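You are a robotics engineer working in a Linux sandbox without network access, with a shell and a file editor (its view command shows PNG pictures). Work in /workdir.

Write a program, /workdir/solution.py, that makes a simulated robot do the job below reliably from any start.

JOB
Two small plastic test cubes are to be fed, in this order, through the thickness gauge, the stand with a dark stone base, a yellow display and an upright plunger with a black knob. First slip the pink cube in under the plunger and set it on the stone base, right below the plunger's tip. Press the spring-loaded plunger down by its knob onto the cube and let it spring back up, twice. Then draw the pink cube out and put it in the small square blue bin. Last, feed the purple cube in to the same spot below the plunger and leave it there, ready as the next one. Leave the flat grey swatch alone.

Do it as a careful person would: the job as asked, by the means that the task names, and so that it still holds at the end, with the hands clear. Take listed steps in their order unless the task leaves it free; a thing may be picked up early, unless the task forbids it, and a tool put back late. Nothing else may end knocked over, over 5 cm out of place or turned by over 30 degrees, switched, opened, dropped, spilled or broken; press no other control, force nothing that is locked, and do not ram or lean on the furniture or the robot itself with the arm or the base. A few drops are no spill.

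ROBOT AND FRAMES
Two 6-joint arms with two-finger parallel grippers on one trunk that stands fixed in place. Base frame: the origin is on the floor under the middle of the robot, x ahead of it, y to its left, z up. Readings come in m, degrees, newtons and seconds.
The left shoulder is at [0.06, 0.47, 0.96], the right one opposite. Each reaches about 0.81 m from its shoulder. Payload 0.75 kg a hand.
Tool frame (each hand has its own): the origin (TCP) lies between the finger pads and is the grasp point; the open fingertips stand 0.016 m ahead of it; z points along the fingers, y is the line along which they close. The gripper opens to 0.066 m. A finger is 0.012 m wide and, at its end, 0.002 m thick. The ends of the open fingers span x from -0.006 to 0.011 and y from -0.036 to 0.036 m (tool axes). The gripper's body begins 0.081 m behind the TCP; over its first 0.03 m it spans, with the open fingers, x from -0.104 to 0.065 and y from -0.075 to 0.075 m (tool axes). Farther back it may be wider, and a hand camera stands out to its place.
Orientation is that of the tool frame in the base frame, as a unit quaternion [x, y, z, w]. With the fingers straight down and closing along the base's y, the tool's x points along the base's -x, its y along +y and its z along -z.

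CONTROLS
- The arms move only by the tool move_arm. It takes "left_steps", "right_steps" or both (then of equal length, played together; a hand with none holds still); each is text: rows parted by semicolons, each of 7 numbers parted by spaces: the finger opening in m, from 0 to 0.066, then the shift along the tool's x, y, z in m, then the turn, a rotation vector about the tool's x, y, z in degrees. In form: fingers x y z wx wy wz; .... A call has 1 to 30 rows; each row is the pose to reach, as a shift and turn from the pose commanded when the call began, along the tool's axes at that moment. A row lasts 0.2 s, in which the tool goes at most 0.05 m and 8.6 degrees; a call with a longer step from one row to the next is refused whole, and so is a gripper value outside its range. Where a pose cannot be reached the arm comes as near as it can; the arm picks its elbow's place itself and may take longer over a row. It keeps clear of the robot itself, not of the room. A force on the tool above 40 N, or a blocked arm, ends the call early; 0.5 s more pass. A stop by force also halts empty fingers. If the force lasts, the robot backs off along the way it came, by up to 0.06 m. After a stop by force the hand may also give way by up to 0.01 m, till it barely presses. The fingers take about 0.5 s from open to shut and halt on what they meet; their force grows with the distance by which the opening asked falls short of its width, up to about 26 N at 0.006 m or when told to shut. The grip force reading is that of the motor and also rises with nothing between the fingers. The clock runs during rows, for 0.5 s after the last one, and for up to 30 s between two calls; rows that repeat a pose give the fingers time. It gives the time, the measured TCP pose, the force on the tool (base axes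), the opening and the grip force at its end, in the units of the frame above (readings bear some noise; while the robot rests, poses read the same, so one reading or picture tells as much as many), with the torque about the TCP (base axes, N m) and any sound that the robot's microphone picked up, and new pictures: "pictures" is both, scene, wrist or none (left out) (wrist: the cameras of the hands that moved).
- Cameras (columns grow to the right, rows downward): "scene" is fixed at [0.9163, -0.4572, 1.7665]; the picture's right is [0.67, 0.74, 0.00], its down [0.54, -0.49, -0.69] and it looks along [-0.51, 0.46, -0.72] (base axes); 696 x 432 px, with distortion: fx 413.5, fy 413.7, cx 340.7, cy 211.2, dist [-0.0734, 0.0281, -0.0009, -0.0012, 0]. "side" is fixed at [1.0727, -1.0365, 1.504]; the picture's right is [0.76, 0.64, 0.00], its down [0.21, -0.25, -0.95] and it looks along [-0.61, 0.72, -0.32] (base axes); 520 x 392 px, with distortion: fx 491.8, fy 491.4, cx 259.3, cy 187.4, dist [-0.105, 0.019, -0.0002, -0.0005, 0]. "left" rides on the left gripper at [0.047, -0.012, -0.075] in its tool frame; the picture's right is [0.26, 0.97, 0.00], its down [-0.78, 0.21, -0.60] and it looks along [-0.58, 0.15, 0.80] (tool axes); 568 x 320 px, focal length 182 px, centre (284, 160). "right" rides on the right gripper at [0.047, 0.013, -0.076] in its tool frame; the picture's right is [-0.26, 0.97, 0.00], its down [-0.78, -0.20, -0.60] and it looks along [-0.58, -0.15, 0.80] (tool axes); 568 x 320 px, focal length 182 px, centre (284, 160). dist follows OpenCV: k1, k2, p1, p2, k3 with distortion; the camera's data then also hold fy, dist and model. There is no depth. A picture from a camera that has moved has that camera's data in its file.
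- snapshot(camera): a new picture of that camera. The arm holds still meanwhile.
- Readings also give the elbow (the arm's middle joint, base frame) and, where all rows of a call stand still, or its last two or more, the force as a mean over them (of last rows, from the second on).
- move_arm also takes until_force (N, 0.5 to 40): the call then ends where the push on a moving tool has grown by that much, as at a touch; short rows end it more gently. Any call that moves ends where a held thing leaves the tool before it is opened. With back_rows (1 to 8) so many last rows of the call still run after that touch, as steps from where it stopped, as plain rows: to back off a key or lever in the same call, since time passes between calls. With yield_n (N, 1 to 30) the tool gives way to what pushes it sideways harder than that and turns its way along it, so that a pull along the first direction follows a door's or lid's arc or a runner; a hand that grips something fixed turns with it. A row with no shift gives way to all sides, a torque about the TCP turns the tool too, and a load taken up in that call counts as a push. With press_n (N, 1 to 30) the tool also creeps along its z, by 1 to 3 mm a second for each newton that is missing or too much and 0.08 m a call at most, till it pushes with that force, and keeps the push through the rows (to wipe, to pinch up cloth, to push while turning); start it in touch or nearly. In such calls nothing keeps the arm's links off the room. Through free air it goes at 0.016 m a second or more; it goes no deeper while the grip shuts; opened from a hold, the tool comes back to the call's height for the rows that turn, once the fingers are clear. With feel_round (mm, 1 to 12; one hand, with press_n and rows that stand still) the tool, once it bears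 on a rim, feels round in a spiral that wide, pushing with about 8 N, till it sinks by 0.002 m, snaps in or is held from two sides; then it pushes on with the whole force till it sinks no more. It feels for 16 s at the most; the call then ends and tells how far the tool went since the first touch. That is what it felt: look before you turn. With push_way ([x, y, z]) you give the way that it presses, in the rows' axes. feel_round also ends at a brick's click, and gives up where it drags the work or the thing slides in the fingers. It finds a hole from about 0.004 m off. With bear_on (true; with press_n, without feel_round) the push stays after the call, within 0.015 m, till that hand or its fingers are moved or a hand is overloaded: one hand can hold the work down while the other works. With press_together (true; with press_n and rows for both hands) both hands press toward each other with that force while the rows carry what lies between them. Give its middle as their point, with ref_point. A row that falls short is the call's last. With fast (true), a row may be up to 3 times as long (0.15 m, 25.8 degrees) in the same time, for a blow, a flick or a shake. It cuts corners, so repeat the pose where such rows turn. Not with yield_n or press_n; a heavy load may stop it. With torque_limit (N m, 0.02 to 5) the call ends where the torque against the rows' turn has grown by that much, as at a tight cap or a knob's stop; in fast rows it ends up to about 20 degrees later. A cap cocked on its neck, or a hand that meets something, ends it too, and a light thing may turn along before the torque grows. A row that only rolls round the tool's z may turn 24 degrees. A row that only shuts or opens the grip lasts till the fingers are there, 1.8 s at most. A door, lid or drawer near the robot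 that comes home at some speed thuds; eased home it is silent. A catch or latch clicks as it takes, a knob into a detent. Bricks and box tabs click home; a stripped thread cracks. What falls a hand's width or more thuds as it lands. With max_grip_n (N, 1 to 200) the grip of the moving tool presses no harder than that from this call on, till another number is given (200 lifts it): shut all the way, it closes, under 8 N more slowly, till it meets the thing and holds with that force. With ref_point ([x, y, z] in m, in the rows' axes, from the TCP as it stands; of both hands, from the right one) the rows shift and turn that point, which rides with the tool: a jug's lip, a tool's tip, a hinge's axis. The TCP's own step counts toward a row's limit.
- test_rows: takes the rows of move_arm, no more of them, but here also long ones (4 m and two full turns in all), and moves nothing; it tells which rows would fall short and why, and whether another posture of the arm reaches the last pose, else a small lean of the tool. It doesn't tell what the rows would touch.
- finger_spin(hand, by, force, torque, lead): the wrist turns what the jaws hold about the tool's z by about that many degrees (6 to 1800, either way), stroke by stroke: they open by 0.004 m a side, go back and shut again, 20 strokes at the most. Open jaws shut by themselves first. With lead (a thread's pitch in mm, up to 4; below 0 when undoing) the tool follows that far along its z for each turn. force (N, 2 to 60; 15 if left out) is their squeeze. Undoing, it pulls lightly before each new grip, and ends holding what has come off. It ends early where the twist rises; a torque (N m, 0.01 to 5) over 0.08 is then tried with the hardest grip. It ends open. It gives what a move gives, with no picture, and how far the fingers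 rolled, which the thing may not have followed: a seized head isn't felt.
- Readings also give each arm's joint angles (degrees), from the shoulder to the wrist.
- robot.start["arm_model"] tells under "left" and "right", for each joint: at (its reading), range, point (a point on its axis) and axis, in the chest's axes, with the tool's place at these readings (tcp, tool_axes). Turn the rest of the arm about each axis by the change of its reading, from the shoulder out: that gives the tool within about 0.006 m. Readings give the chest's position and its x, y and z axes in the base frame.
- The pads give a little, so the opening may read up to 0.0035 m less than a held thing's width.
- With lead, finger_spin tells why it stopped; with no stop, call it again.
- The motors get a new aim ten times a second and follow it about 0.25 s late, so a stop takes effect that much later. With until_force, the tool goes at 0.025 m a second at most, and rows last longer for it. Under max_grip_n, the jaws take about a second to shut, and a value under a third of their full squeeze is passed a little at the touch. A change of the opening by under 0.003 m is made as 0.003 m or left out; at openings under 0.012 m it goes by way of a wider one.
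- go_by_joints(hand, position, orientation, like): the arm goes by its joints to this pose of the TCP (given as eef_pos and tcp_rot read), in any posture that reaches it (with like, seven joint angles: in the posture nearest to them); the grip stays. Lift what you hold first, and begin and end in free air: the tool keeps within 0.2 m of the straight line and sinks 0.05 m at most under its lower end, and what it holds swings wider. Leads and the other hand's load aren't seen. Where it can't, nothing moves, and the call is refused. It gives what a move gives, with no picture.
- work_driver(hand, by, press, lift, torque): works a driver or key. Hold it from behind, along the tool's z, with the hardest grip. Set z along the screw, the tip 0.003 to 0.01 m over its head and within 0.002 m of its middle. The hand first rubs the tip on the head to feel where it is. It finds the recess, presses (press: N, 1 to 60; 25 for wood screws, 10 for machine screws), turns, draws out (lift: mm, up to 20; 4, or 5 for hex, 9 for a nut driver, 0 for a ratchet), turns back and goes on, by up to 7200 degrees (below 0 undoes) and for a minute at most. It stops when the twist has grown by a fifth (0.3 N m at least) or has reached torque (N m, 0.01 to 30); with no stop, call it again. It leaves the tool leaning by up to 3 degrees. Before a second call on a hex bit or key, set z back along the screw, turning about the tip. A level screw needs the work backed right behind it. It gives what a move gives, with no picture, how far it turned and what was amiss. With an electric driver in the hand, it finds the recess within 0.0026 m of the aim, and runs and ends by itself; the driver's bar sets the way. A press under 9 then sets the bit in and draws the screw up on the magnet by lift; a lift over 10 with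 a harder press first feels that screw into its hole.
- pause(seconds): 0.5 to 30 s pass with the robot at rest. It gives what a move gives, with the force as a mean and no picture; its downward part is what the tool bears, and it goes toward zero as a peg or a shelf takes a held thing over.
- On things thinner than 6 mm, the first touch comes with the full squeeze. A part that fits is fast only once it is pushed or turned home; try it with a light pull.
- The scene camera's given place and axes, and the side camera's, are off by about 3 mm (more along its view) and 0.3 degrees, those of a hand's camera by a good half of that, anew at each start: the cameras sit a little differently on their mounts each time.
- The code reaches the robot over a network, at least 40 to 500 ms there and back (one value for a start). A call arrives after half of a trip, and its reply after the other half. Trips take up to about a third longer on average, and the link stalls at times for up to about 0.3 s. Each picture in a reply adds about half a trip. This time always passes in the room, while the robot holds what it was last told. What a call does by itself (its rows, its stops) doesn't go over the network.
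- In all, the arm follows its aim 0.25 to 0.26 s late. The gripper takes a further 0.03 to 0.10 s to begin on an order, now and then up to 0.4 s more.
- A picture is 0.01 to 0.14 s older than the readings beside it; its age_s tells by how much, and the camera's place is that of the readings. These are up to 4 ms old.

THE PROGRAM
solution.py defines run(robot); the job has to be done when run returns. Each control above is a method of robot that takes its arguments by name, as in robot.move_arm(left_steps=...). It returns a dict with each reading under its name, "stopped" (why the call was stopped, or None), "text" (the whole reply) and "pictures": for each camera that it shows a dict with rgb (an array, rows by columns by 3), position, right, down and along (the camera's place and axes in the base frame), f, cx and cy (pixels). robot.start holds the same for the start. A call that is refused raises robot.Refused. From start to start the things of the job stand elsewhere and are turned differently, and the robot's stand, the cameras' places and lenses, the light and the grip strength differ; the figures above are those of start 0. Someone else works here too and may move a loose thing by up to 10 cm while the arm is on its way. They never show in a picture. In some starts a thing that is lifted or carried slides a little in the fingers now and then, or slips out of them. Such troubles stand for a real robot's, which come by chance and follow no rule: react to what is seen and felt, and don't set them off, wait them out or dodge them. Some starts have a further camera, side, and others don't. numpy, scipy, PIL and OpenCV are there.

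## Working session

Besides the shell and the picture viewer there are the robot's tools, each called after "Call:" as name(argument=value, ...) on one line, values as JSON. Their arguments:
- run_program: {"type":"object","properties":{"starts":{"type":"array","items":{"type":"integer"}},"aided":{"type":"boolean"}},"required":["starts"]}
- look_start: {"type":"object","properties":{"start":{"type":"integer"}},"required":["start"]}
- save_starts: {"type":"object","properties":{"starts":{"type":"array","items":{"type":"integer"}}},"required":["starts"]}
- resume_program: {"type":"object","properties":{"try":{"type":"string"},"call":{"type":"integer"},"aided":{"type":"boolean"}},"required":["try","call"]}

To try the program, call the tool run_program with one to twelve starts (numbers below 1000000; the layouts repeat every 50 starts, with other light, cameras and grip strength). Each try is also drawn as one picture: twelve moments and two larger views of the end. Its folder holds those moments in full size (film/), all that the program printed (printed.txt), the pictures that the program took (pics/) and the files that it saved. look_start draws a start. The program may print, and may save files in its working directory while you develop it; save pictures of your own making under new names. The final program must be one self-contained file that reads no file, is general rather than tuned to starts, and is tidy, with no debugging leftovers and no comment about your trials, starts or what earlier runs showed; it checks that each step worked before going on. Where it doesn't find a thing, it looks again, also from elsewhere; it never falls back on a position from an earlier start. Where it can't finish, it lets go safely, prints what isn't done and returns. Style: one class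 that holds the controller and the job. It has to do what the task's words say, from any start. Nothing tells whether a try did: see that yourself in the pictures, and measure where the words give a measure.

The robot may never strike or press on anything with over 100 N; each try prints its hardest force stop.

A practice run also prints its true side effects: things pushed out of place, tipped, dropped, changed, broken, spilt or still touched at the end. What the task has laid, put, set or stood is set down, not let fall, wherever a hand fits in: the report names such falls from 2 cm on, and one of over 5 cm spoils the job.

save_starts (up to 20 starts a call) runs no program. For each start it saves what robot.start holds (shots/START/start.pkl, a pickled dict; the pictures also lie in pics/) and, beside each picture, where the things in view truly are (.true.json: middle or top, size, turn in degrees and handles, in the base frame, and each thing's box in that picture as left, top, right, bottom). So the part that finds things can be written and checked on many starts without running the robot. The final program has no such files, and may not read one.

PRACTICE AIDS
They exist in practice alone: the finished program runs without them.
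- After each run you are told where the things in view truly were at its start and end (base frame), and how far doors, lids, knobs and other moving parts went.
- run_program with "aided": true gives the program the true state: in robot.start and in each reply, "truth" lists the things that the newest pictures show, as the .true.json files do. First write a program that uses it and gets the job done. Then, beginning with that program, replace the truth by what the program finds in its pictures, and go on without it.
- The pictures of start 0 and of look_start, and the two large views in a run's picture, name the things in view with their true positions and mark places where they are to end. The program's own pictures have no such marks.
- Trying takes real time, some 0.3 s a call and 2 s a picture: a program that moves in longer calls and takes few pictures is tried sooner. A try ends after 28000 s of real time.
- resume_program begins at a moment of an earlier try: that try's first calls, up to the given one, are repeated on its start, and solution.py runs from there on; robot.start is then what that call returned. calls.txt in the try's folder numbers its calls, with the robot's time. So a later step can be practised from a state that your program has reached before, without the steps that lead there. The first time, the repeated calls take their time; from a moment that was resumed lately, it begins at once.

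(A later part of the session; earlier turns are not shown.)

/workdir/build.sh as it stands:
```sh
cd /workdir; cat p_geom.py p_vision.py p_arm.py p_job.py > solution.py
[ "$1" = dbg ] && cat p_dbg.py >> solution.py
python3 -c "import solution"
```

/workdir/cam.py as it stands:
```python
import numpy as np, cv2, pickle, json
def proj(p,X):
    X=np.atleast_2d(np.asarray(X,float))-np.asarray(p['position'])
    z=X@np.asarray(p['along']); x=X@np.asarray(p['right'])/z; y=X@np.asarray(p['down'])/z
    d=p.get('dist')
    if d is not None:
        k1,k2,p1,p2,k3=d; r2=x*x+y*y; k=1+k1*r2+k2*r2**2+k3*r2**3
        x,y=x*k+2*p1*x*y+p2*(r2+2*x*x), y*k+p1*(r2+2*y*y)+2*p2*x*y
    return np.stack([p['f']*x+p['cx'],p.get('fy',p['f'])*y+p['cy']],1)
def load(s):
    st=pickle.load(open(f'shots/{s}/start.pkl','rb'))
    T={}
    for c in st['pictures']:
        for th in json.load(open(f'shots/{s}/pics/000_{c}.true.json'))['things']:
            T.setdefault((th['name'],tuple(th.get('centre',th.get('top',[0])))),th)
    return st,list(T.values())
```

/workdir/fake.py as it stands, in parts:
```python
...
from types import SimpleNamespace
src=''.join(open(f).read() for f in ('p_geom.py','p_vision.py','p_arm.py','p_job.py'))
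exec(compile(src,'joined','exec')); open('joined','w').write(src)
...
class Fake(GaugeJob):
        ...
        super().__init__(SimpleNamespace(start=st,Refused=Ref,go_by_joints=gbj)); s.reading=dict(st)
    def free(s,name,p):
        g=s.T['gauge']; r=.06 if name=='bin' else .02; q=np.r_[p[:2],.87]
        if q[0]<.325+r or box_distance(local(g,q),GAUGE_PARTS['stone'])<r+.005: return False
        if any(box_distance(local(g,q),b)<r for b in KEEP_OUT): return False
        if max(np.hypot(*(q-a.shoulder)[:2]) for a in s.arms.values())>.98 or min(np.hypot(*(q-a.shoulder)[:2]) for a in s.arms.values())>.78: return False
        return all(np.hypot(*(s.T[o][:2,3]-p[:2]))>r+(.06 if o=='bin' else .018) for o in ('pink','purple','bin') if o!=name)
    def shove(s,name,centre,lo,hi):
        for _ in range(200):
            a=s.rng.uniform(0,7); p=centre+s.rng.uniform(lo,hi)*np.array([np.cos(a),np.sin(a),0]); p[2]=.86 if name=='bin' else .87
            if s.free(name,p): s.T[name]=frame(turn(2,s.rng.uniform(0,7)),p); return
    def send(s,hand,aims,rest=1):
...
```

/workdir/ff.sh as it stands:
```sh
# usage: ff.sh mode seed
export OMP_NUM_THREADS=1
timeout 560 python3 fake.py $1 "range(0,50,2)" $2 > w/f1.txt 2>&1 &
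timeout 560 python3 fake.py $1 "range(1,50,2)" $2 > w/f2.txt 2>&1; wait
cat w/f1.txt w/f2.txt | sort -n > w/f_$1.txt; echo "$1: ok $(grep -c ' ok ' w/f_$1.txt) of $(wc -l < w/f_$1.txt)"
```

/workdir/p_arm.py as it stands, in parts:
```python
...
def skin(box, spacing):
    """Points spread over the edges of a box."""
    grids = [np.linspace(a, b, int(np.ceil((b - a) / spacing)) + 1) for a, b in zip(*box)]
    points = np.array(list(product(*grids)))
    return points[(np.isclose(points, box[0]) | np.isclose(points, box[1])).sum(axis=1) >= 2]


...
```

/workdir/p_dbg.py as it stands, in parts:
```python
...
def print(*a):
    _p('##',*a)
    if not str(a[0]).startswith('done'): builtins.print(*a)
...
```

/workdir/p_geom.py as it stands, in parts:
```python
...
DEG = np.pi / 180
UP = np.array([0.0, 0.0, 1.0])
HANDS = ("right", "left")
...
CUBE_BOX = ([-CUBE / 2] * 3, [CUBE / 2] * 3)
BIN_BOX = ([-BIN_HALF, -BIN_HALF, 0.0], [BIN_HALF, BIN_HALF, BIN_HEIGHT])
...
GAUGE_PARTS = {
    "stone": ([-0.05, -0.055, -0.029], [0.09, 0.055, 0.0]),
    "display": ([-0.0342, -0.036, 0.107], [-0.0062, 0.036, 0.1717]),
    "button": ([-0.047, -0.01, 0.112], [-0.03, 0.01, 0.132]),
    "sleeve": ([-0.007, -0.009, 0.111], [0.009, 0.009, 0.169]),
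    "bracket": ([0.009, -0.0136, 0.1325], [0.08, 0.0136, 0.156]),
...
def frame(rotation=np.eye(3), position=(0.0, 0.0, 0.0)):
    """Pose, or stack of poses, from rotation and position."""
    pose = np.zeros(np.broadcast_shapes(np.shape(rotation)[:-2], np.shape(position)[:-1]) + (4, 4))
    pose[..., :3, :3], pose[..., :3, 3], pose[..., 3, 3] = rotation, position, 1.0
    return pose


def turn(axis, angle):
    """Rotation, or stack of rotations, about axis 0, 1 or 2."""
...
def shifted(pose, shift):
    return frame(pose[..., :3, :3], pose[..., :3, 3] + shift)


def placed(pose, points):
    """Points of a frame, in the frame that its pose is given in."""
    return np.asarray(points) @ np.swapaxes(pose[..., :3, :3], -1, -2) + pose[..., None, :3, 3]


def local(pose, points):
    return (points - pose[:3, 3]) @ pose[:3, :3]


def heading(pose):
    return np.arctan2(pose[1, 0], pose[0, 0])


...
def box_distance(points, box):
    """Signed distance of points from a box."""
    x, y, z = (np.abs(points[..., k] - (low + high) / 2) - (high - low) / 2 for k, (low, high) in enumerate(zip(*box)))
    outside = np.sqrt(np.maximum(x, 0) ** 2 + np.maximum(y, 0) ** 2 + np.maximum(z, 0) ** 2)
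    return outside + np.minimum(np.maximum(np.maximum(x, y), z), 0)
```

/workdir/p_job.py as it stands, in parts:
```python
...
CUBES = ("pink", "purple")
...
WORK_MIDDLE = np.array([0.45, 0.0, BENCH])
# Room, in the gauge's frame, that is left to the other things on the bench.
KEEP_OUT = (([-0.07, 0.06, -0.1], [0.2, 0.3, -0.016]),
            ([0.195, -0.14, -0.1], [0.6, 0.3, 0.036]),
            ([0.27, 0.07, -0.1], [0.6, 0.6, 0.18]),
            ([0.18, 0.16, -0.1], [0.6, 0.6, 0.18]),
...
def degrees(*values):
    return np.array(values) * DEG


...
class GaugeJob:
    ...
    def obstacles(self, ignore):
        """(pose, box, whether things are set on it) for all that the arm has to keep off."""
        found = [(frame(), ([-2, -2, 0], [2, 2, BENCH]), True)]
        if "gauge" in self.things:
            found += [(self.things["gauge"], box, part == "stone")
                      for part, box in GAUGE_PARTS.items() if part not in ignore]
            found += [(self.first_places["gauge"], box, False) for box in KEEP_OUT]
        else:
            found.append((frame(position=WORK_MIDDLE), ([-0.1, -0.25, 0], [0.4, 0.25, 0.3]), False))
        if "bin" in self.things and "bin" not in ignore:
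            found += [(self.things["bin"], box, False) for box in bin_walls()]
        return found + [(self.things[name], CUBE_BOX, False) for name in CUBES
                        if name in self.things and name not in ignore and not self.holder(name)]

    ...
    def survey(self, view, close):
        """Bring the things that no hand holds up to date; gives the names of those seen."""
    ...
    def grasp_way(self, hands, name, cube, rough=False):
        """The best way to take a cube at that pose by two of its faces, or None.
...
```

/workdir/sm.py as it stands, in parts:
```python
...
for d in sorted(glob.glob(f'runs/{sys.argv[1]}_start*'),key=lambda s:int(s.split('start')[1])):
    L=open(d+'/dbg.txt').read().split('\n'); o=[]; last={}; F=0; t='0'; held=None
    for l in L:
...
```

Call:
run_program(starts=[32,33,34,35,36,37,38,39,40])

```text
start 32: the program ran to its end; ended at 108 s after 89 calls; force stops 0; side effects: none; picture: runs/013_start32/film.png
truly, at the start (base frame, m): calibration cube middle [0.348, 0.045, 0.87], turned -106.0 degrees; thickness gauge anvil top [0.469, 0.059, 0.891], turned -45.0 degrees; thickness gauge plunger middle [0.466, 0.056, 1.077], slid to -0.0 (shut 0.0, open 0.055); printed tray middle [0.672, -0.049, 0.882], turned -53.0 degrees; calibration cube middle [0.398, -0.08, 0.87], turned -131.0 degrees; cable clip middle [0.423, 0.541, 1.346], turned 8.0 degrees; filament dryer lid middle [0.48, 0.438, 1.008], turned to -0.0 degrees (shut 0.0, open 100.0); cable clip middle [0.471, 0.542, 1.346], turned -18.0 degrees; hardware cabinet clips drawer middle [0.45, 0.588, 1.353], slid to 0.0 (shut 0.0, open 0.129); calibration cube middle [0.531, 0.535, 1.349], turned 3.0 degrees; filament dryer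 middle [0.48, 0.44, 0.907], turned 0.0 degrees; dryer heat dial middle [0.398, 0.296, 0.9], turned to 0.0 degrees (shut 0.0, open 120.0); hardware cabinet belts drawer middle [0.45, 0.588, 1.425], slid to 0.0 (shut 0.0, open 0.129); calibration cube middle [0.563, 0.537, 1.349], turned -6.0 degrees; filament dryer start button middle [0.468, 0.304, 0.905], slid to -0.0 (shut 0.0, open 0.005); hardware cabinet cubes drawer middle [0.565, 0.588, 1.353], slid to 0.0 (shut 0.0, open 0.129)
truly, at the end (base frame, m): calibration cube middle [0.367, 0.094, 0.87], turned -106.0 degrees; thickness gauge anvil top [0.469, 0.059, 0.891], turned -45.0 degrees; thickness gauge plunger middle [0.466, 0.056, 1.077], slid to -0.0 (shut 0.0, open 0.055); printed tray middle [0.672, -0.049, 0.882], turned -53.0 degrees; calibration cube middle [0.398, -0.08, 0.87], turned -131.0 degrees; cable clip middle [0.423, 0.541, 1.346], turned 8.0 degrees; filament dryer lid middle [0.48, 0.438, 1.008], turned to -0.0 degrees (shut 0.0, open 100.0); cable clip middle [0.471, 0.542, 1.346], turned -18.0 degrees; hardware cabinet clips drawer middle [0.45, 0.588, 1.353], slid to 0.0 (shut 0.0, open 0.129); calibration cube middle [0.531, 0.535, 1.349], turned 3.0 degrees; filament dryer middle [0.48, 0.44, 0.907], turned 0.0 degrees; dryer heat dial middle [0.398, 0.296, 0.9], turned to 0.0 degrees (shut 0.0, open 120.0); hardware cabinet belts drawer middle [0.45, 0.588, 1.425], slid to 0.0 (shut 0.0, open 0.129); calibration cube middle [0.563, 0.537, 1.349], turned -6.0 degrees; filament dryer start button middle [0.468, 0.304, 0.905], slid to -0.0 (shut 0.0, open 0.005); hardware cabinet cubes drawer middle [0.565, 0.588, 1.353], slid to 0.0 (shut 0.0, open 0.129)
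truly, parts that move: thickness gauge plunger slides from 0 (shut) to 55 (open) mm: -0 at the start, -0 to -0 on the way, -0 at the end; filament dryer lid turns from 0 (shut) to 100 (open) degrees: -0 at the start, -0 to -0 on the way, -0 at the end; hardware cabinet clips drawer slides from 0 (shut) to 129 (open) mm: 0 at the start, 0 to 0 on the way, 0 at the end; dryer heat dial turns from 0 (shut) to 120 (open) degrees: 0 at the start, 0 to 0 on the way, 0 at the end; hardware cabinet belts drawer slides from 0 (shut) to 129 (open) mm: 0 at the start, 0 to 0 on the way, 0 at the end; filament dryer start button slides from 0 (shut) to 5 (open) mm: -0 at the start, -0 to -0 on the way, -0 at the end; hardware cabinet cubes drawer slides from 0 (shut) to 129 (open) mm: 0 at the start, 0 to 0 on the way, 0 at the end; thickness gauge zero button slides from 0 (shut) to 5 (open) mm: -0 at the start, -0 to -0 on the way, -0 at the end
set the pink cube under the plunger: no hand can take the pink cube where it has to go
set the pink cube under the plunger: no hand can take the pink cube where it has to go
set the pink cube under the plunger: no hand can take the pink cube where it has to go
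set the pink cube under the plunger: no hand can take the pink cube where it has to go
set the pink cube under the plunger: no hand can take the pink cube where it has to go
set the pink cube under the plunger: no hand can take the pink cube where it has to go
set the pink cube under the plunger: no hand can take the pink cube where it has to go
not done: set the pink cube under the plunger
not done: press the plunger once
not done: press the plunger a second time
not done: put the pink cube in the bin
not done: set the purple cube under the plunger

start 33: the program ran to its end; ended at 225 s after 153 calls; force stops 0; side effects: none; picture: runs/013_start33/film.png
truly, at the start (base frame, m): calibration cube middle [0.393, 0.033, 0.87], turned -120.0 degrees; thickness gauge anvil top [0.515, -0.007, 0.891], turned -90.0 degrees; thickness gauge plunger middle [0.511, -0.007, 1.077], slid to -0.0 (shut 0.0, open 0.055); printed tray middle [0.611, -0.185, 0.882], turned -78.0 degrees; calibration cube middle [0.345, -0.052, 0.87], turned -162.0 degrees
truly, at the end (base frame, m): calibration cube middle [0.614, -0.183, 0.874], turned 7.0 degrees; thickness gauge anvil top [0.515, -0.007, 0.891], turned -90.0 degrees; thickness gauge plunger middle [0.511, -0.007, 1.077], slid to -0.0 (shut 0.0, open 0.055); printed tray middle [0.611, -0.185, 0.882], turned -78.0 degrees; calibration cube middle [0.514, -0.01, 0.901], turned 164.0 degrees; colour swatch middle [0.488, 0.148, 0.862], turned 45.0 degrees
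truly, parts that move: thickness gauge plunger slides from 0 (shut) to 55 (open) mm: -0 at the start, -0 to 35.6 on the way, -0 at the end; dryer heat dial turns from 0 (shut) to 120 (open) degrees: 0 at the start, 0 to 0 on the way, 0 at the end; filament dryer start button slides from 0 (shut) to 5 (open) mm: -0 at the start, -0 to -0 on the way, -0 at the end; filament dryer lid turns from 0 (shut) to 100 (open) degrees: -0 at the start, -0 to -0 on the way, -0 at the end; thickness gauge zero button slides from 0 (shut) to 5 (open) mm: -0 at the start, -0 to -0 on the way, -0 at the end; ultrasonic timer dial turns from 0 (shut) to 60 (open) degrees: 0 at the start, 0 to 0 on the way, 0 at the end; ultrasonic cleaner start button slides from 0 (shut) to 5 (open) mm: -0 at the start, -0 to -0 on the way, -0 at the end

start 34: the program ran to its end; ended at 276 s after 154 calls; force stops 0; side effects: none; picture: runs/013_start34/film.png
truly, at the start (base frame, m): calibration cube middle [0.32, 0.037, 0.87], turned -112.0 degrees; thickness gauge anvil top [0.515, 0.064, 0.891], turned -90.0 degrees; thickness gauge plunger middle [0.511, 0.063, 1.077], slid to -0.0 (shut 0.0, open 0.055); printed tray middle [0.604, -0.18, 0.882], turned -112.0 degrees; calibration cube middle [0.375, -0.006, 0.87], turned -44.0 degrees; colour swatch middle [0.488, 0.219, 0.862], turned 45.0 degrees
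truly, at the end (base frame, m): calibration cube middle [0.599, -0.189, 0.874], turned -15.0 degrees; thickness gauge anvil top [0.515, 0.063, 0.891], turned -90.0 degrees; thickness gauge plunger middle [0.511, 0.063, 1.077], slid to -0.0 (shut 0.0, open 0.055); printed tray middle [0.604, -0.18, 0.882], turned -112.0 degrees; calibration cube middle [0.515, 0.064, 0.901], turned -98.0 degrees; colour swatch middle [0.488, 0.219, 0.862], turned 45.0 degrees; thickness gauge zero button middle [0.473, 0.064, 1.012], slid to -0.0 (shut 0.0, open 0.005)
truly, parts that move: thickness gauge plunger slides from 0 (shut) to 55 (open) mm: -0 at the start, -0 to 35.6 on the way, -0 at the end; thickness gauge zero button slides from 0 (shut) to 5 (open) mm: -0 at the start, -0 to -0 on the way, -0 at the end; dryer heat dial turns from 0 (shut) to 120 (open) degrees: 0 at the start, 0 to 0 on the way, 0 at the end; filament dryer start button slides from 0 (shut) to 5 (open) mm: -0 at the start, -0 to -0 on the way, -0 at the end; filament dryer lid turns from 0 (shut) to 100 (open) degrees: -0 at the start, -0 to -0 on the way, -0 at the end; ultrasonic timer dial turns from 0 (shut) to 60 (open) degrees: 0 at the start, 0 to 0 on the way, 0 at the end; ultrasonic cleaner start button slides from 0 (shut) to 5 (open) mm: -0 at the start, -0 to -0 on the way, -0 at the end

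start 35: the program ran to its end; ended at 229 s after 137 calls; force stops 0; side effects: none; picture: runs/013_start35/film.png
truly, at the start (base frame, m): calibration cube middle [0.389, -0.062, 0.87], turned 29.0 degrees; thickness gauge anvil top [0.469, 0.059, 0.891], turned -45.0 degrees; thickness gauge plunger middle [0.466, 0.056, 1.077], slid to -0.0 (shut 0.0, open 0.055); printed tray middle [0.651, -0.064, 0.882], turned 65.0 degrees; calibration cube middle [0.43, -0.088, 0.87], turned 152.0 degrees; cable clip middle [0.423, 0.541, 1.346], turned 8.0 degrees; filament dryer lid middle [0.48, 0.438, 1.008], turned to -0.0 degrees (shut 0.0, open 100.0); cable clip middle [0.425, 0.585, 1.346], turned 9.0 degrees; cable clip middle [0.471, 0.542, 1.346], turned -18.0 degrees; hardware cabinet clips drawer middle [0.45, 0.588, 1.353], slid to 0.0 (shut 0.0, open 0.129); calibration cube middle [0.531, 0.535, 1.349], turned 3.0 degrees; filament dryer middle [0.48, 0.44, 0.907], turned 0.0 degrees; calibration cube middle [0.533, 0.577, 1.349], turned 12.0 degrees; dryer heat dial middle [0.398, 0.296, 0.9], turned to 0.0 degrees (shut 0.0, open 120.0); hardware cabinet belts drawer middle [0.45, 0.588, 1.425], slid to 0.0 (shut 0.0, open 0.129); calibration cube middle [0.563, 0.537, 1.349], turned -6.0 degrees
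truly, at the end (base frame, m): calibration cube middle [0.65, -0.081, 0.874], turned -68.0 degrees; thickness gauge anvil top [0.469, 0.059, 0.891], turned -45.0 degrees; thickness gauge plunger middle [0.466, 0.056, 1.077], slid to -0.0 (shut 0.0, open 0.055); printed tray middle [0.651, -0.064, 0.882], turned 65.0 degrees; calibration cube middle [0.468, 0.059, 0.901], turned -144.0 degrees; cable clip middle [0.423, 0.541, 1.346], turned 8.0 degrees; filament dryer lid middle [0.48, 0.438, 1.008], turned to -0.0 degrees (shut 0.0, open 100.0); cable clip middle [0.425, 0.585, 1.346], turned 9.0 degrees; cable clip middle [0.471, 0.542, 1.346], turned -18.0 degrees; hardware cabinet clips drawer middle [0.45, 0.588, 1.353], slid to 0.0 (shut 0.0, open 0.129); calibration cube middle [0.531, 0.535, 1.349], turned 3.0 degrees; filament dryer middle [0.48, 0.44, 0.907], turned 0.0 degrees; calibration cube middle [0.533, 0.577, 1.349], turned 12.0 degrees; dryer heat dial middle [0.398, 0.296, 0.9], turned to 0.0 degrees (shut 0.0, open 120.0); hardware cabinet belts drawer middle [0.45, 0.588, 1.425], slid to 0.0 (shut 0.0, open 0.129); calibration cube middle [0.563, 0.537, 1.349], turned -6.0 degrees
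truly, parts that move: thickness gauge plunger slides from 0 (shut) to 55 (open) mm: -0 at the start, -0 to 35.6 on the way, -0 at the end; filament dryer lid turns from 0 (shut) to 100 (open) degrees: -0 at the start, -0 to -0 on the way, -0 at the end; hardware cabinet clips drawer slides from 0 (shut) to 129 (open) mm: 0 at the start, 0 to 0 on the way, 0 at the end; dryer heat dial turns from 0 (shut) to 120 (open) degrees: 0 at the start, 0 to 0 on the way, 0 at the end; hardware cabinet belts drawer slides from 0 (shut) to 129 (open) mm: 0 at the start, 0 to 0 on the way, 0 at the end; thickness gauge zero button slides from 0 (shut) to 5 (open) mm: -0 at the start, -0 to -0 on the way, -0 at the end; filament dryer start button slides from 0 (shut) to 5 (open) mm: -0 at the start, -0 to -0 on the way, -0 at the end

start 36: the program ran to its end; ended at 216 s after 141 calls; force stops 0; side effects: none; picture: runs/013_start36/film.png
truly, at the start (base frame, m): calibration cube middle [0.397, 0.106, 0.87], turned -48.0 degrees; thickness gauge anvil top [0.515, 0.064, 0.891], turned -90.0 degrees; thickness gauge plunger middle [0.511, 0.063, 1.077], slid to -0.0 (shut 0.0, open 0.055); printed tray middle [0.565, -0.172, 0.882], turned 128.0 degrees; calibration cube middle [0.341, 0.004, 0.87], turned -167.0 degrees; colour swatch middle [0.488, 0.219, 0.862], turned 45.0 degrees
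truly, at the end (base frame, m): calibration cube middle [0.554, -0.18, 0.874], turned -54.0 degrees; thickness gauge anvil top [0.515, 0.063, 0.891], turned -90.0 degrees; thickness gauge plunger middle [0.511, 0.063, 1.077], slid to -0.0 (shut 0.0, open 0.055); printed tray middle [0.566, -0.171, 0.882], turned 128.0 degrees; calibration cube middle [0.515, 0.064, 0.901], turned 166.0 degrees; colour swatch middle [0.488, 0.219, 0.862], turned 45.0 degrees
truly, parts that move: thickness gauge plunger slides from 0 (shut) to 55 (open) mm: -0 at the start, -0 to 35.3 on the way, -0 at the end; thickness gauge zero button slides from 0 (shut) to 5 (open) mm: -0 at the start, -0 to -0 on the way, -0 at the end; filament dryer start button slides from 0 (shut) to 5 (open) mm: -0 at the start, -0 to -0 on the way, -0 at the end; dryer heat dial turns from 0 (shut) to 120 (open) degrees: 0 at the start, 0 to 0 on the way, 0 at the end; filament dryer lid turns from 0 (shut) to 100 (open) degrees: -0 at the start, -0 to -0 on the way, -0 at the end; ultrasonic timer dial turns from 0 (shut) to 60 (open) degrees: 0 at the start, 0 to 0 on the way, 0 at the end

start 37: the program ran to its end; ended at 245 s after 143 calls; force stops 0; side effects: none; picture: runs/013_start37/film.png
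truly, at the start (base frame, m): calibration cube middle [0.387, -0.024, 0.87], turned 150.0 degrees; thickness gauge anvil top [0.469, 0.109, 0.891], turned -45.0 degrees; thickness gauge plunger middle [0.466, 0.106, 1.077], slid to -0.0 (shut 0.0, open 0.055); printed tray middle [0.521, -0.035, 0.882], turned -91.0 degrees; calibration cube middle [0.451, -0.026, 0.87], turned 169.0 degrees; filament dryer lid middle [0.48, 0.488, 1.008], turned to -0.0 degrees (shut 0.0, open 100.0); cable clip middle [0.423, 0.591, 1.346], turned 8.0 degrees; cable clip middle [0.471, 0.592, 1.346], turned -18.0 degrees; hardware cabinet clips drawer middle [0.45, 0.638, 1.353], slid to 0.0 (shut 0.0, open 0.129); dryer heat dial middle [0.398, 0.346, 0.9], turned to 0.0 degrees (shut 0.0, open 120.0); filament dryer middle [0.48, 0.49, 0.907], turned 0.0 degrees; calibration cube middle [0.531, 0.585, 1.349], turned 3.0 degrees; filament dryer start button middle [0.468, 0.354, 0.905], slid to -0.0 (shut 0.0, open 0.005); hardware cabinet belts drawer middle [0.45, 0.638, 1.425], slid to 0.0 (shut 0.0, open 0.129); hardware cabinet cubes drawer middle [0.565, 0.638, 1.353], slid to 0.0 (shut 0.0, open 0.129); calibration cube middle [0.596, 0.589, 1.349], turned 15.0 degrees
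truly, at the end (base frame, m): calibration cube middle [0.511, -0.037, 0.874], turned -175.0 degrees; thickness gauge anvil top [0.469, 0.109, 0.891], turned -45.0 degrees; thickness gauge plunger middle [0.466, 0.106, 1.077], slid to -0.0 (shut 0.0, open 0.055); printed tray middle [0.521, -0.035, 0.882], turned -91.0 degrees; calibration cube middle [0.47, 0.109, 0.901], turned -150.0 degrees; filament dryer lid middle [0.48, 0.488, 1.008], turned to -0.0 degrees (shut 0.0, open 100.0); dryer heat dial middle [0.398, 0.346, 0.9], turned to 0.0 degrees (shut 0.0, open 120.0); cable clip middle [0.423, 0.591, 1.346], turned 8.0 degrees; filament dryer start button middle [0.468, 0.354, 0.905], slid to -0.0 (shut 0.0, open 0.005); cable clip middle [0.471, 0.592, 1.346], turned -18.0 degrees; filament dryer middle [0.48, 0.49, 0.907], turned 0.0 degrees; hardware cabinet clips drawer middle [0.45, 0.638, 1.353], slid to 0.0 (shut 0.0, open 0.129); colour swatch middle [0.34, 0.2, 0.862], turned 90.0 degrees; calibration cube middle [0.531, 0.585, 1.349], turned 3.0 degrees; shop rag middle [0.441, 0.255, 0.863], its own corners [[0.506, 0.19, 0.861], [0.507, 0.197, 0.862], [0.503, 0.196, 0.862], [0.496, 0.192, 0.863]], 26% lying open; thickness gauge zero button middle [0.439, 0.079, 1.012], slid to -0.0 (shut 0.0, open 0.005)
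truly, parts that move: thickness gauge plunger slides from 0 (shut) to 55 (open) mm: -0 at the start, -0 to 35.7 on the way, -0 at the end; filament dryer lid turns from 0 (shut) to 100 (open) degrees: -0 at the start, -0 to -0 on the way, -0 at the end; hardware cabinet clips drawer slides from 0 (shut) to 129 (open) mm: 0 at the start, 0 to 0 on the way, 0 at the end; dryer heat dial turns from 0 (shut) to 120 (open) degrees: 0 at the start, 0 to 0 on the way, 0 at the end; filament dryer start button slides from 0 (shut) to 5 (open) mm: -0 at the start, -0 to -0 on the way, -0 at the end; hardware cabinet belts drawer slides from 0 (shut) to 129 (open) mm: 0 at the start, 0 to 0 on the way, 0 at the end; hardware cabinet cubes drawer slides from 0 (shut) to 129 (open) mm: 0 at the start, 0 to 0 on the way, 0 at the end; thickness gauge zero button slides from 0 (shut) to 5 (open) mm: -0 at the start, -0 to -0 on the way, -0 at the end

start 38: the program ran to its end; ended at 213 s after 139 calls; force stops 0; side effects: none; picture: runs/013_start38/film.png
truly, at the start (base frame, m): calibration cube middle [0.378, 0.037, 0.87], turned 175.0 degrees; thickness gauge anvil top [0.515, -0.007, 0.891], turned -90.0 degrees; thickness gauge plunger middle [0.511, -0.007, 1.077], slid to -0.0 (shut 0.0, open 0.055); printed tray middle [0.629, -0.177, 0.882], turned 19.0 degrees; calibration cube middle [0.362, -0.052, 0.87], turned -71.0 degrees
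truly, at the end (base frame, m): calibration cube middle [0.629, -0.178, 0.874], turned -160.0 degrees; thickness gauge anvil top [0.515, -0.007, 0.891], turned -90.0 degrees; thickness gauge plunger middle [0.511, -0.007, 1.077], slid to -0.0 (shut 0.0, open 0.055); printed tray middle [0.629, -0.177, 0.882], turned 19.0 degrees; calibration cube middle [0.515, -0.007, 0.901], turned -95.0 degrees
truly, parts that move: thickness gauge plunger slides from 0 (shut) to 55 (open) mm: -0 at the start, -0 to 35.6 on the way, -0 at the end; thickness gauge zero button slides from 0 (shut) to 5 (open) mm: -0 at the start, -0 to -0 on the way, -0 at the end; filament dryer start button slides from 0 (shut) to 5 (open) mm: -0 at the start, -0 to -0 on the way, -0 at the end; dryer heat dial turns from 0 (shut) to 120 (open) degrees: 0 at the start, 0 to 0 on the way, 0 at the end; filament dryer lid turns from 0 (shut) to 100 (open) degrees: -0 at the start, -0 to -0 on the way, -0 at the end; ultrasonic timer dial turns from 0 (shut) to 60 (open) degrees: 0 at the start, 0 to 0 on the way, 0 at the end; ultrasonic cleaner start button slides from 0 (shut) to 5 (open) mm: -0 at the start, -0 to -0 on the way, -0 at the end

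start 39: the program ran to its end; ended at 279 s after 159 calls; force stops 0; side effects: none; picture: runs/013_start39/film.png
truly, at the start (base frame, m): calibration cube middle [0.412, 0.006, 0.87], turned -152.0 degrees; thickness gauge anvil top [0.519, 0.059, 0.891], turned -45.0 degrees; thickness gauge plunger middle [0.516, 0.056, 1.077], slid to -0.0 (shut 0.0, open 0.055); printed tray middle [0.686, -0.081, 0.882], turned 83.0 degrees; calibration cube middle [0.479, -0.046, 0.87], turned -64.0 degrees; cable clip middle [0.473, 0.541, 1.346], turned 8.0 degrees; filament dryer lid middle [0.53, 0.438, 1.008], turned to -0.0 degrees (shut 0.0, open 100.0); cable clip middle [0.475, 0.585, 1.346], turned 9.0 degrees; cable clip middle [0.521, 0.542, 1.346], turned -18.0 degrees; hardware cabinet clips drawer middle [0.5, 0.588, 1.353], slid to 0.0 (shut 0.0, open 0.129); filament dryer middle [0.53, 0.44, 0.907], turned 0.0 degrees; calibration cube middle [0.581, 0.535, 1.349], turned 3.0 degrees; dryer heat dial middle [0.448, 0.296, 0.9], turned to 0.0 degrees (shut 0.0, open 120.0); hardware cabinet belts drawer middle [0.5, 0.588, 1.425], slid to 0.0 (shut 0.0, open 0.129); calibration cube middle [0.583, 0.577, 1.349], turned 12.0 degrees; calibration cube middle [0.613, 0.537, 1.349], turned -6.0 degrees
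truly, at the end (base frame, m): calibration cube middle [0.673, -0.092, 0.874], turned 17.0 degrees; thickness gauge anvil top [0.519, 0.059, 0.891], turned -45.0 degrees; thickness gauge plunger middle [0.516, 0.056, 1.077], slid to -0.0 (shut 0.0, open 0.055); printed tray middle [0.685, -0.081, 0.882], turned 83.0 degrees; calibration cube middle [0.52, 0.057, 0.901], turned -109.0 degrees; cable clip middle [0.473, 0.541, 1.346], turned 8.0 degrees; filament dryer lid middle [0.53, 0.438, 1.008], turned to -0.0 degrees (shut 0.0, open 100.0); cable clip middle [0.475, 0.585, 1.346], turned 9.0 degrees; cable clip middle [0.521, 0.542, 1.346], turned -18.0 degrees; hardware cabinet clips drawer middle [0.5, 0.588, 1.353], slid to 0.0 (shut 0.0, open 0.129); filament dryer middle [0.53, 0.44, 0.907], turned 0.0 degrees; calibration cube middle [0.581, 0.535, 1.349], turned 3.0 degrees; dryer heat dial middle [0.448, 0.296, 0.9], turned to 0.0 degrees (shut 0.0, open 120.0); hardware cabinet belts drawer middle [0.5, 0.588, 1.425], slid to 0.0 (shut 0.0, open 0.129); calibration cube middle [0.583, 0.577, 1.349], turned 12.0 degrees; calibration cube middle [0.613, 0.537, 1.349], turned -6.0 degrees
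truly, parts that move: thickness gauge plunger slides from 0 (shut) to 55 (open) mm: -0 at the start, -0 to 35.4 on the way, -0 at the end; filament dryer lid turns from 0 (shut) to 100 (open) degrees: -0 at the start, -0 to -0 on the way, -0 at the end; hardware cabinet clips drawer slides from 0 (shut) to 129 (open) mm: 0 at the start, 0 to 0 on the way, 0 at the end; dryer heat dial turns from 0 (shut) to 120 (open) degrees: 0 at the start, 0 to 0 on the way, 0 at the end; hardware cabinet belts drawer slides from 0 (shut) to 129 (open) mm: 0 at the start, 0 to 0 on the way, 0 at the end; thickness gauge zero button slides from 0 (shut) to 5 (open) mm: -0 at the start, -0 to -0 on the way, -0 at the end; filament dryer start button slides from 0 (shut) to 5 (open) mm: -0 at the start, -0 to -0 on the way, -0 at the end

start 40: the program ran to its end; ended at 281 s after 158 calls; force stops 0; side effects: none; picture: runs/013_start40/film.png
truly, at the start (base frame, m): calibration cube middle [0.411, 0.028, 0.87], turned -29.0 degrees; thickness gauge anvil top [0.515, -0.007, 0.891], turned -90.0 degrees; thickness gauge plunger middle [0.511, -0.007, 1.077], slid to -0.0 (shut 0.0, open 0.055); printed tray middle [0.614, -0.235, 0.882], turned 100.0 degrees; calibration cube middle [0.368, -0.049, 0.87], turned 121.0 degrees
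truly, at the end (base frame, m): calibration cube middle [0.612, -0.236, 0.874], turned -77.0 degrees; thickness gauge anvil top [0.515, -0.007, 0.891], turned -90.0 degrees; thickness gauge plunger middle [0.511, -0.007, 1.077], slid to -0.0 (shut 0.0, open 0.055); printed tray middle [0.616, -0.235, 0.882], turned 100.0 degrees; calibration cube middle [0.515, -0.006, 0.901], turned 1.0 degrees; colour swatch middle [0.488, 0.148, 0.862], turned 45.0 degrees
truly, parts that move: thickness gauge plunger slides from 0 (shut) to 55 (open) mm: -0 at the start, -0 to 35.6 on the way, -0 at the end; thickness gauge zero button slides from 0 (shut) to 5 (open) mm: -0 at the start, -0 to -0 on the way, -0 at the end; dryer heat dial turns from 0 (shut) to 120 (open) degrees: 0 at the start, 0 to 0 on the way, 0 at the end; filament dryer start button slides from 0 (shut) to 5 (open) mm: -0 at the start, -0 to -0 on the way, -0 at the end; filament dryer lid turns from 0 (shut) to 100 (open) degrees: -0 at the start, -0 to -0 on the way, -0 at the end; ultrasonic timer dial turns from 0 (shut) to 60 (open) degrees: 0 at the start, 0 to 0 on the way, 0 at the end; ultrasonic cleaner start button slides from 0 (shut) to 5 (open) mm: -0 at the start, -0 to -0 on the way, -0 at the end
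```

```bash
cd /workdir && python3 sm.py 013 2>&1 | cut -c1-260; sed 's/ err .*//; s/ F \[.*//' runs/013_start32/dbg.txt | cut -c1-170 | head -24
```

```text
Traceback (most recent call last):
  File "/workdir/sm.py", line 27, in <module>
    print(d.split('/')[1],f'F{F:.0f}',lift and lift.groups(),' '.join(o))
                                      ^^^^
NameError: name 'lift' is not defined. Did you mean: 'list'?
[0] look scene (0.2s) bin [675.9, -48.0, 860.1]/37 pink [351.8, 44.4, 870.1]/73 purple [401.9, -80.3, 870.1]/49 
[0] travel right [403, -42, 1012] az 50 pitch 58 q [52, 17, 82, -1, 49, 2]
[9] look right (0.2s) bin [671.6, -48.0, 860.2]/37 gauge [470.0, 60.4, 891.0]/45 pink [347.1, 45.2, 870.2]/74
[9] travel right [455, -58, 1005] az 80 pitch 50 q [38, 24, 77, 33, 53, -56]
[12] look right (0.3s) bin [674.7, -46.1, 860.1]/35 gauge [471.3, 62.8, 891.0]/44 pink [348.7, 47.9, 870.2]/74
[12] travel right [364, 6, 1005] az 20 pitch 50 q [67, 23, 77, -35, 55, 61]
[17] look right (0.1s) bin [673.8, -48.6, 860.2]/35 gauge [470.2, 61.0, 890.9]/45 purple [397.4, -79.5, 870.1]/50
[19] travel right [332, -10, 933] az 74 pitch 35 q [53, 16, 111, 93, 17, -106]
[25] look right (0.1s) bin [674.5, -48.9, 860.5]/35 gauge [470.4, 61.2, 890.9]/45 pink [347.6, 46.0, 870.3]/74
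   glide [340.8, 22.1, 899.8] miss [-1.0, 0.4, 0.7]
[28] look right (0.2s) gauge [470.6, 61.4, 890.9]/45
   glide [331.8, -9.7, 932.8] miss [-0.1, 0.1, -2.6]
[30] travel right [330, -36, 941] az 70 pitch 50 q [54, 13, 106, 25, 24, -36]
[33] look right (0.3s) bin [675.2, -48.8, 860.7]/36 gauge [470.6, 61.4, 890.9]/45 pink [367.0, 95.4, 870.1]/72 purple [397.9, -78.7, 869.9]/49
[33] travel right [336, 17, 941] az 60 pitch 50 q [61, 20, 95, -1, 25, 1]
[36] look right (0.2s) bin [677.4, -48.4, 860.6]/36 gauge [470.6, 61.4, 890.9]/45 pink [366.9, 95.4, 870.1]/74
[36] travel right [335, 17, 941] az 60 pitch 50 q [61, 20, 95, -1, 25, 1]
[39] look right (0.2s) bin [678.6, -48.3, 860.5]/35 gauge [470.6, 61.4, 890.9]/45 pink [366.7, 95.5, 870.1]/74
[39] travel right [335, 17, 941] az 60 pitch 50 q [61, 20, 95, -1, 25, 1]
[41] look right (0.2s) bin [678.9, -48.3, 860.5]/35 gauge [470.4, 61.3, 890.9]/45 pink [366.5, 95.5, 870.2]/74
## set the pink cube under the plunger: no hand can take the pink cube where it has to go
[41] look scene (0.2s) bin [678.9, -48.3, 860.5]/36 purple [398.2, -78.9, 869.9]/49 
[41] travel right [335, 17, 941] az 60 pitch 50 q [61, 20, 95, -1, 25, 2]
[42] look right (0.2s) bin [679.2, -48.7, 860.5]/36 gauge [470.4, 61.3, 890.9]/45 pink [366.6, 95.5, 870.2]/74
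```

View /workdir/runs/013_start32/film.png

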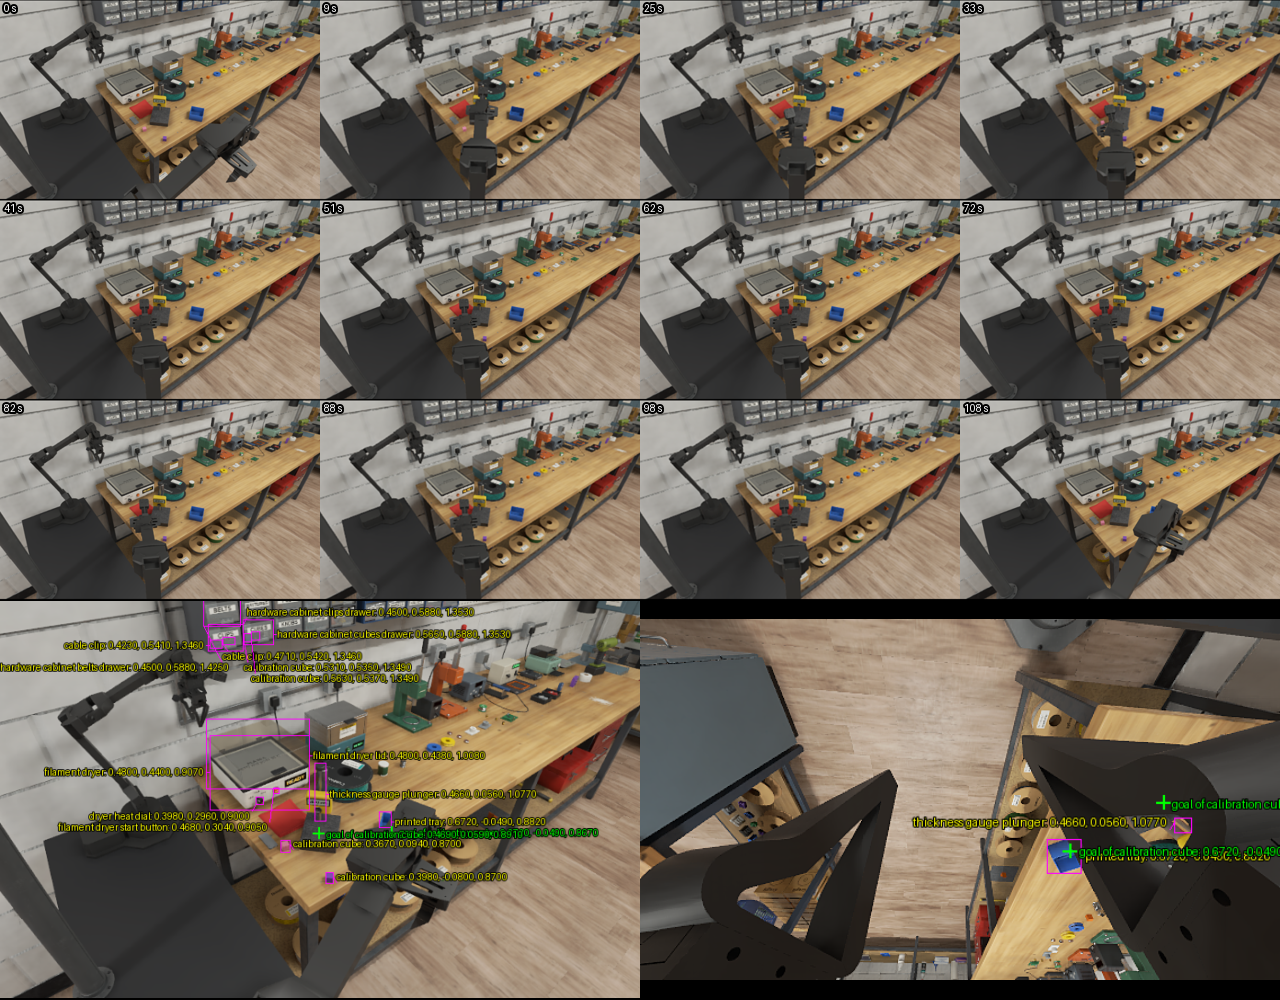

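```bash
cd /workdir && sed -i "s/t='0'; held=None/t='0'; held=None; lift=None/" sm.py && python3 sm.py 013 | tail -8 | cut -c1-200; python3 - <<'E'
import json,glob,numpy as np
from cam import load
seen={}
for s in range(50):
    st,T=load(s); A=[t for t in T if 'anvil' in t['name']][0]; y=np.radians(A['yaw']+90); R=np.array([[np.cos(y),np.sin(y)],[-np.sin(y),np.cos(y)]])
    for t in T:
        c=t.get('centre') or t.get('top')
        if c[2]<1.0 and 'cube' not in t['name'] and 'tray' not in t['name']:
            p=R@(np.array(c[:2])-A['top'][:2]); seen.setdefault(t['name'],set()).add((tuple(p.round(2).tolist()),tuple(t.get('size',[])),(t.get('yaw',0)-A['yaw']-90)%180))
for k,v in seen.items(): print(k,list(v)[:4])
E
```

```text
013_start33 F28 ('r', '6.5') pi0.8 | pi1.3 | pi1.8 | | pu1.5 |
013_start34 F28 ('r', '14.1') pi0.5 | pi0.8 | pi0.8 | | pu1.0 |
013_start35 F28 ('r', '29.5') pi1.3 | pi1.6 | pi1.5 | | pu0.6 |
013_start36 F32 ('r', '0.3') pi0.8 | pi0.9 | pi0.8 | slide[2.0, 0.0, 0.0]/-1@154 | pu0.5 |
013_start37 F27 ('r', '12.3') pi1.2 | pi1.0 | pi1.0 | | pu0.9 |
013_start38 F26 ('r', '10.0') pi0.7 | pi0.9 | pi0.9 | | pu0.5 |
013_start39 F32 ('r', '31.5') pi0.7 | pi0.6 | pi0.7 | | pu1.7 |
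013_start40 F28 ('r', '2.0') pi1.4 | pi1.0 | pi0.8 | | MOVED-purple[66, -53, -1]@228 pu1.4 |
thickness gauge anvil [((0.0, 0.0), (0.06, 0.06), 90.0)]
filament dryer [((0.28, 0.26), (0.26, 0.26, 0.094), 135.0)]
dryer heat dial [((0.12, 0.22), (), 135.0), ((0.12, 0.22), (), 0.0)]
filament dryer start button [((0.17, 0.17), (), 135.0)]
colour swatch [((-0.03, 0.16), (0.07, 0.03, 0.005), 45.0)]
shop rag [((0.08, 0.12), (), 135.0)]
```

```bash
cd /workdir && python3 - <<'E'
s=open('p_job.py').read()
old='''# Room, in the gauge's frame, that is left to the other things on the bench.
KEEP_OUT = (([-0.07, 0.06, -0.1], [0.2, 0.3, -0.016]),
            ([0.195, -0.14, -0.1], [0.6, 0.3, 0.036]),
'''
new='''# Room, in the gauge's frame, that is left to the flat and to the tall other things on the bench.
KEEP_ABOVE = ([-0.07, 0.06, -0.1], [0.2, 0.3, -0.0215])
KEEP_OUT = (([0.195, -0.14, -0.1], [0.6, 0.3, 0.036]),
'''
assert old in s; s=s.replace(old,new)
old='''            found += [(self.first_places["gauge"], box, False) for box in KEEP_OUT]
'''
new='''            found += [(self.first_places["gauge"], box, box is KEEP_ABOVE) for box in (KEEP_ABOVE, *KEEP_OUT)]
'''
assert old in s; s=s.replace(old,new)
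open('p_job.py','w').write(s)
s=open('fake.py').read()
a=s.index('    def free('); b=s.index('    def shove(')
s=s[:a]+'''    def free(s,name,p,yaw=0):
        g=s.T['gauge']; box=BIN_BOX if name=='bin' else CUBE_BOX; pts=placed(frame(turn(2,yaw),p),skin(box,.005)); pts[:,2]=.87
        if p[0]<.29: return False
        obs=[(g,GAUGE_PARTS['stone']),(g@frame(turn(2,45*DEG),[-.027,.155,0]),([-.035,-.015,-1],[.035,.015,1])),(g@frame(turn(2,45*DEG),[.083,.123,0]),([-.065,-.065,-1],[.065,.065,1]))]+[(g,b) for b in KEEP_OUT]
        obs+=[(s.T[o],BIN_BOX if o=='bin' else CUBE_BOX) for o in ('pink','purple','bin') if o!=name]
        if any(box_distance(local(pl,np.vstack([pts,np.r_[p[:2],.87]])),b).min()<.005 for pl,b in obs): return False
        if name=='bin' and any(box_distance(local(frame(turn(2,yaw),p),s.T[o][:3,3]),BIN_BOX)<.015 for o in CUBES): return False
        return min(np.hypot(*(p-a.shoulder)[:2]) for a in s.arms.values())<.78
'''+s[b:]
s=s.replace("if s.free(name,p): s.T[name]=frame(turn(2,s.rng.uniform(0,7)),p); return","yaw=heading(s.T[name]) if lo else s.rng.uniform(0,7)\n            if s.free(name,p,yaw): s.T[name]=frame(turn(2,yaw),p); return")
open('fake.py','w').write(s)
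E
cat > w/moved.py <<'E'
import sys; sys.path.insert(0,'/workdir')
import os; os.chdir('/workdir')
from fake import *
import pickle
R=[]
for n in range(int(sys.argv[1]),50,2):
    j=Fake(n,'none',5); T0=dict(j.T)
    for name in CUBES:
        for k in range(int(sys.argv[2])):
            j.T=dict(T0)
            if name=='purple': j.T['pink']=shifted(j.T['bin'],.014*UP)
            j.shove(name,j.T[name][:3,3].copy(),.03,.1); j.survey(None,0)
            w=j.grasp_way(HANDS,name,j.T[name]); r=w or j.grasp_way(HANDS,name,j.T[name],True)
            R.append((n,name,2 if w else 1 if r else 0,local(j.T['gauge'],j.T[name][:3,3]),dict(j.T)))
pickle.dump(R,open(f'w/mv{sys.argv[1]}.pkl','wb'))
E
cat > w/mvs.py <<'E'
import sys; sys.path.insert(0,'/workdir')
import pickle,numpy as np,solution as S
R=sum((pickle.load(open(f'/workdir/w/mv{k}.pkl','rb')) for k in (0,1)),[])
print(np.bincount([r[2] for r in R]))
for n,name,k,p,T in R:
    if k==0:
        c=T[name]; d={o:S.box_distance(S.local(T[o],c[:3,3]),b) for o,b in (('gauge',S.GAUGE_PARTS['stone']),('bin',S.BIN_BOX),('purple' if name=='pink' else 'pink',S.CUBE_BOX))}
        print(n,name,(p[:2]*1000).round(),round(np.degrees(S.heading(c)-S.heading(T['gauge']))%90),{o:round(v*1000) for o,v in d.items() if v<.05})
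E
sh build.sh dbg; export OMP_NUM_THREADS=1; time (python3 w/moved.py 0 10 & python3 w/moved.py 1 10; wait); python3 w/mvs.py
```

```text
[  0  44 956]
real	0m40.971s
user	1m20.576s
sys	0m0.259s
```

```bash
cd /workdir && export OMP_NUM_THREADS=1; (python3 w/moved.py 0 60 & python3 w/moved.py 1 60; wait); python3 w/mvs.py; sh ff.sh pink 1; grep -v "| $" w/f_pink.txt | cut -c1-200; grep -c aside w/f_pink.txt
```

```text
[   7  218 5775]
37 purple [-23. -80.] 34 {'gauge': 25, 'bin': 30}
37 purple [-14. -74.] 34 {'gauge': 19, 'bin': 41}
37 purple [-14. -95.] 34 {'gauge': 40, 'bin': 27}
37 purple [-18. -93.] 34 {'gauge': 38, 'bin': 24}
37 purple [-30. -90.] 34 {'gauge': 35, 'bin': 18, 'pink': 49}
37 purple [-37. -77.] 34 {'gauge': 22, 'bin': 22}
39 purple [-17. -73.] 71 {'gauge': 18}
pink: ok 50 of 50
5
```

```bash
cd /workdir && sh ff.sh purple 1; grep -v "| $" w/f_purple.txt | cut -c1-200; sh ff.sh bin 1; grep -v "| $" w/f_bin.txt | cut -c1-200; grep -h "room-\|room[012](" w/f_pink.txt w/f_purple.txt w/f_bin.txt | cut -c1-150
```

```text
purple: ok 50 of 50
bin: ok 50 of 50
28 ok  230s L45 cpu16 room4 el49 top1.18 x0.34 Ri Ri aside Li fall42 Ru | ['there is no way into the bin']
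9 ok  215s L42 cpu21 room-9(glide/withdraw) el62 top1.18 x0.33 Ri Li! aside Li Ri Ru | 
18 ok  162s L36 cpu10 room-3(glide/withdraw) el54 top1.18 x0.32 Ri Ri fall15 Ru | 
24 ok  206s L42 cpu17 room-9(glide/withdraw) el62 top1.18 x0.38 Ri Li! aside Li Ri Ru | 
27 ok  180s L39 cpu12 room-2(glide/withdraw) el61 top1.18 x0.33 Li Ri Ru | 
32 ok  177s L41 cpu11 room0(glide/withdraw) el50 top1.18 x0.32 Ri Ri fall31 Ru | 
33 ok  201s L42 cpu14 room-8(glide/withdraw) el61 top1.18 x0.35 Li Li! aside Li Ri Ru | 
38 ok  206s L42 cpu16 room-8(glide/withdraw) el60 top1.18 x0.36 Ri Li! aside Li Ri Ru | 
39 ok  179s L39 cpu11 room-8(glide/withdraw) el49 top1.18 x0.38 Ri Ri! aside Ri Ri fall31 Ru | 
47 ok  184s L36 cpu14 room2(travel/pick) el39 top1.20 x0.34 Li Li fall40 Lu | 
```

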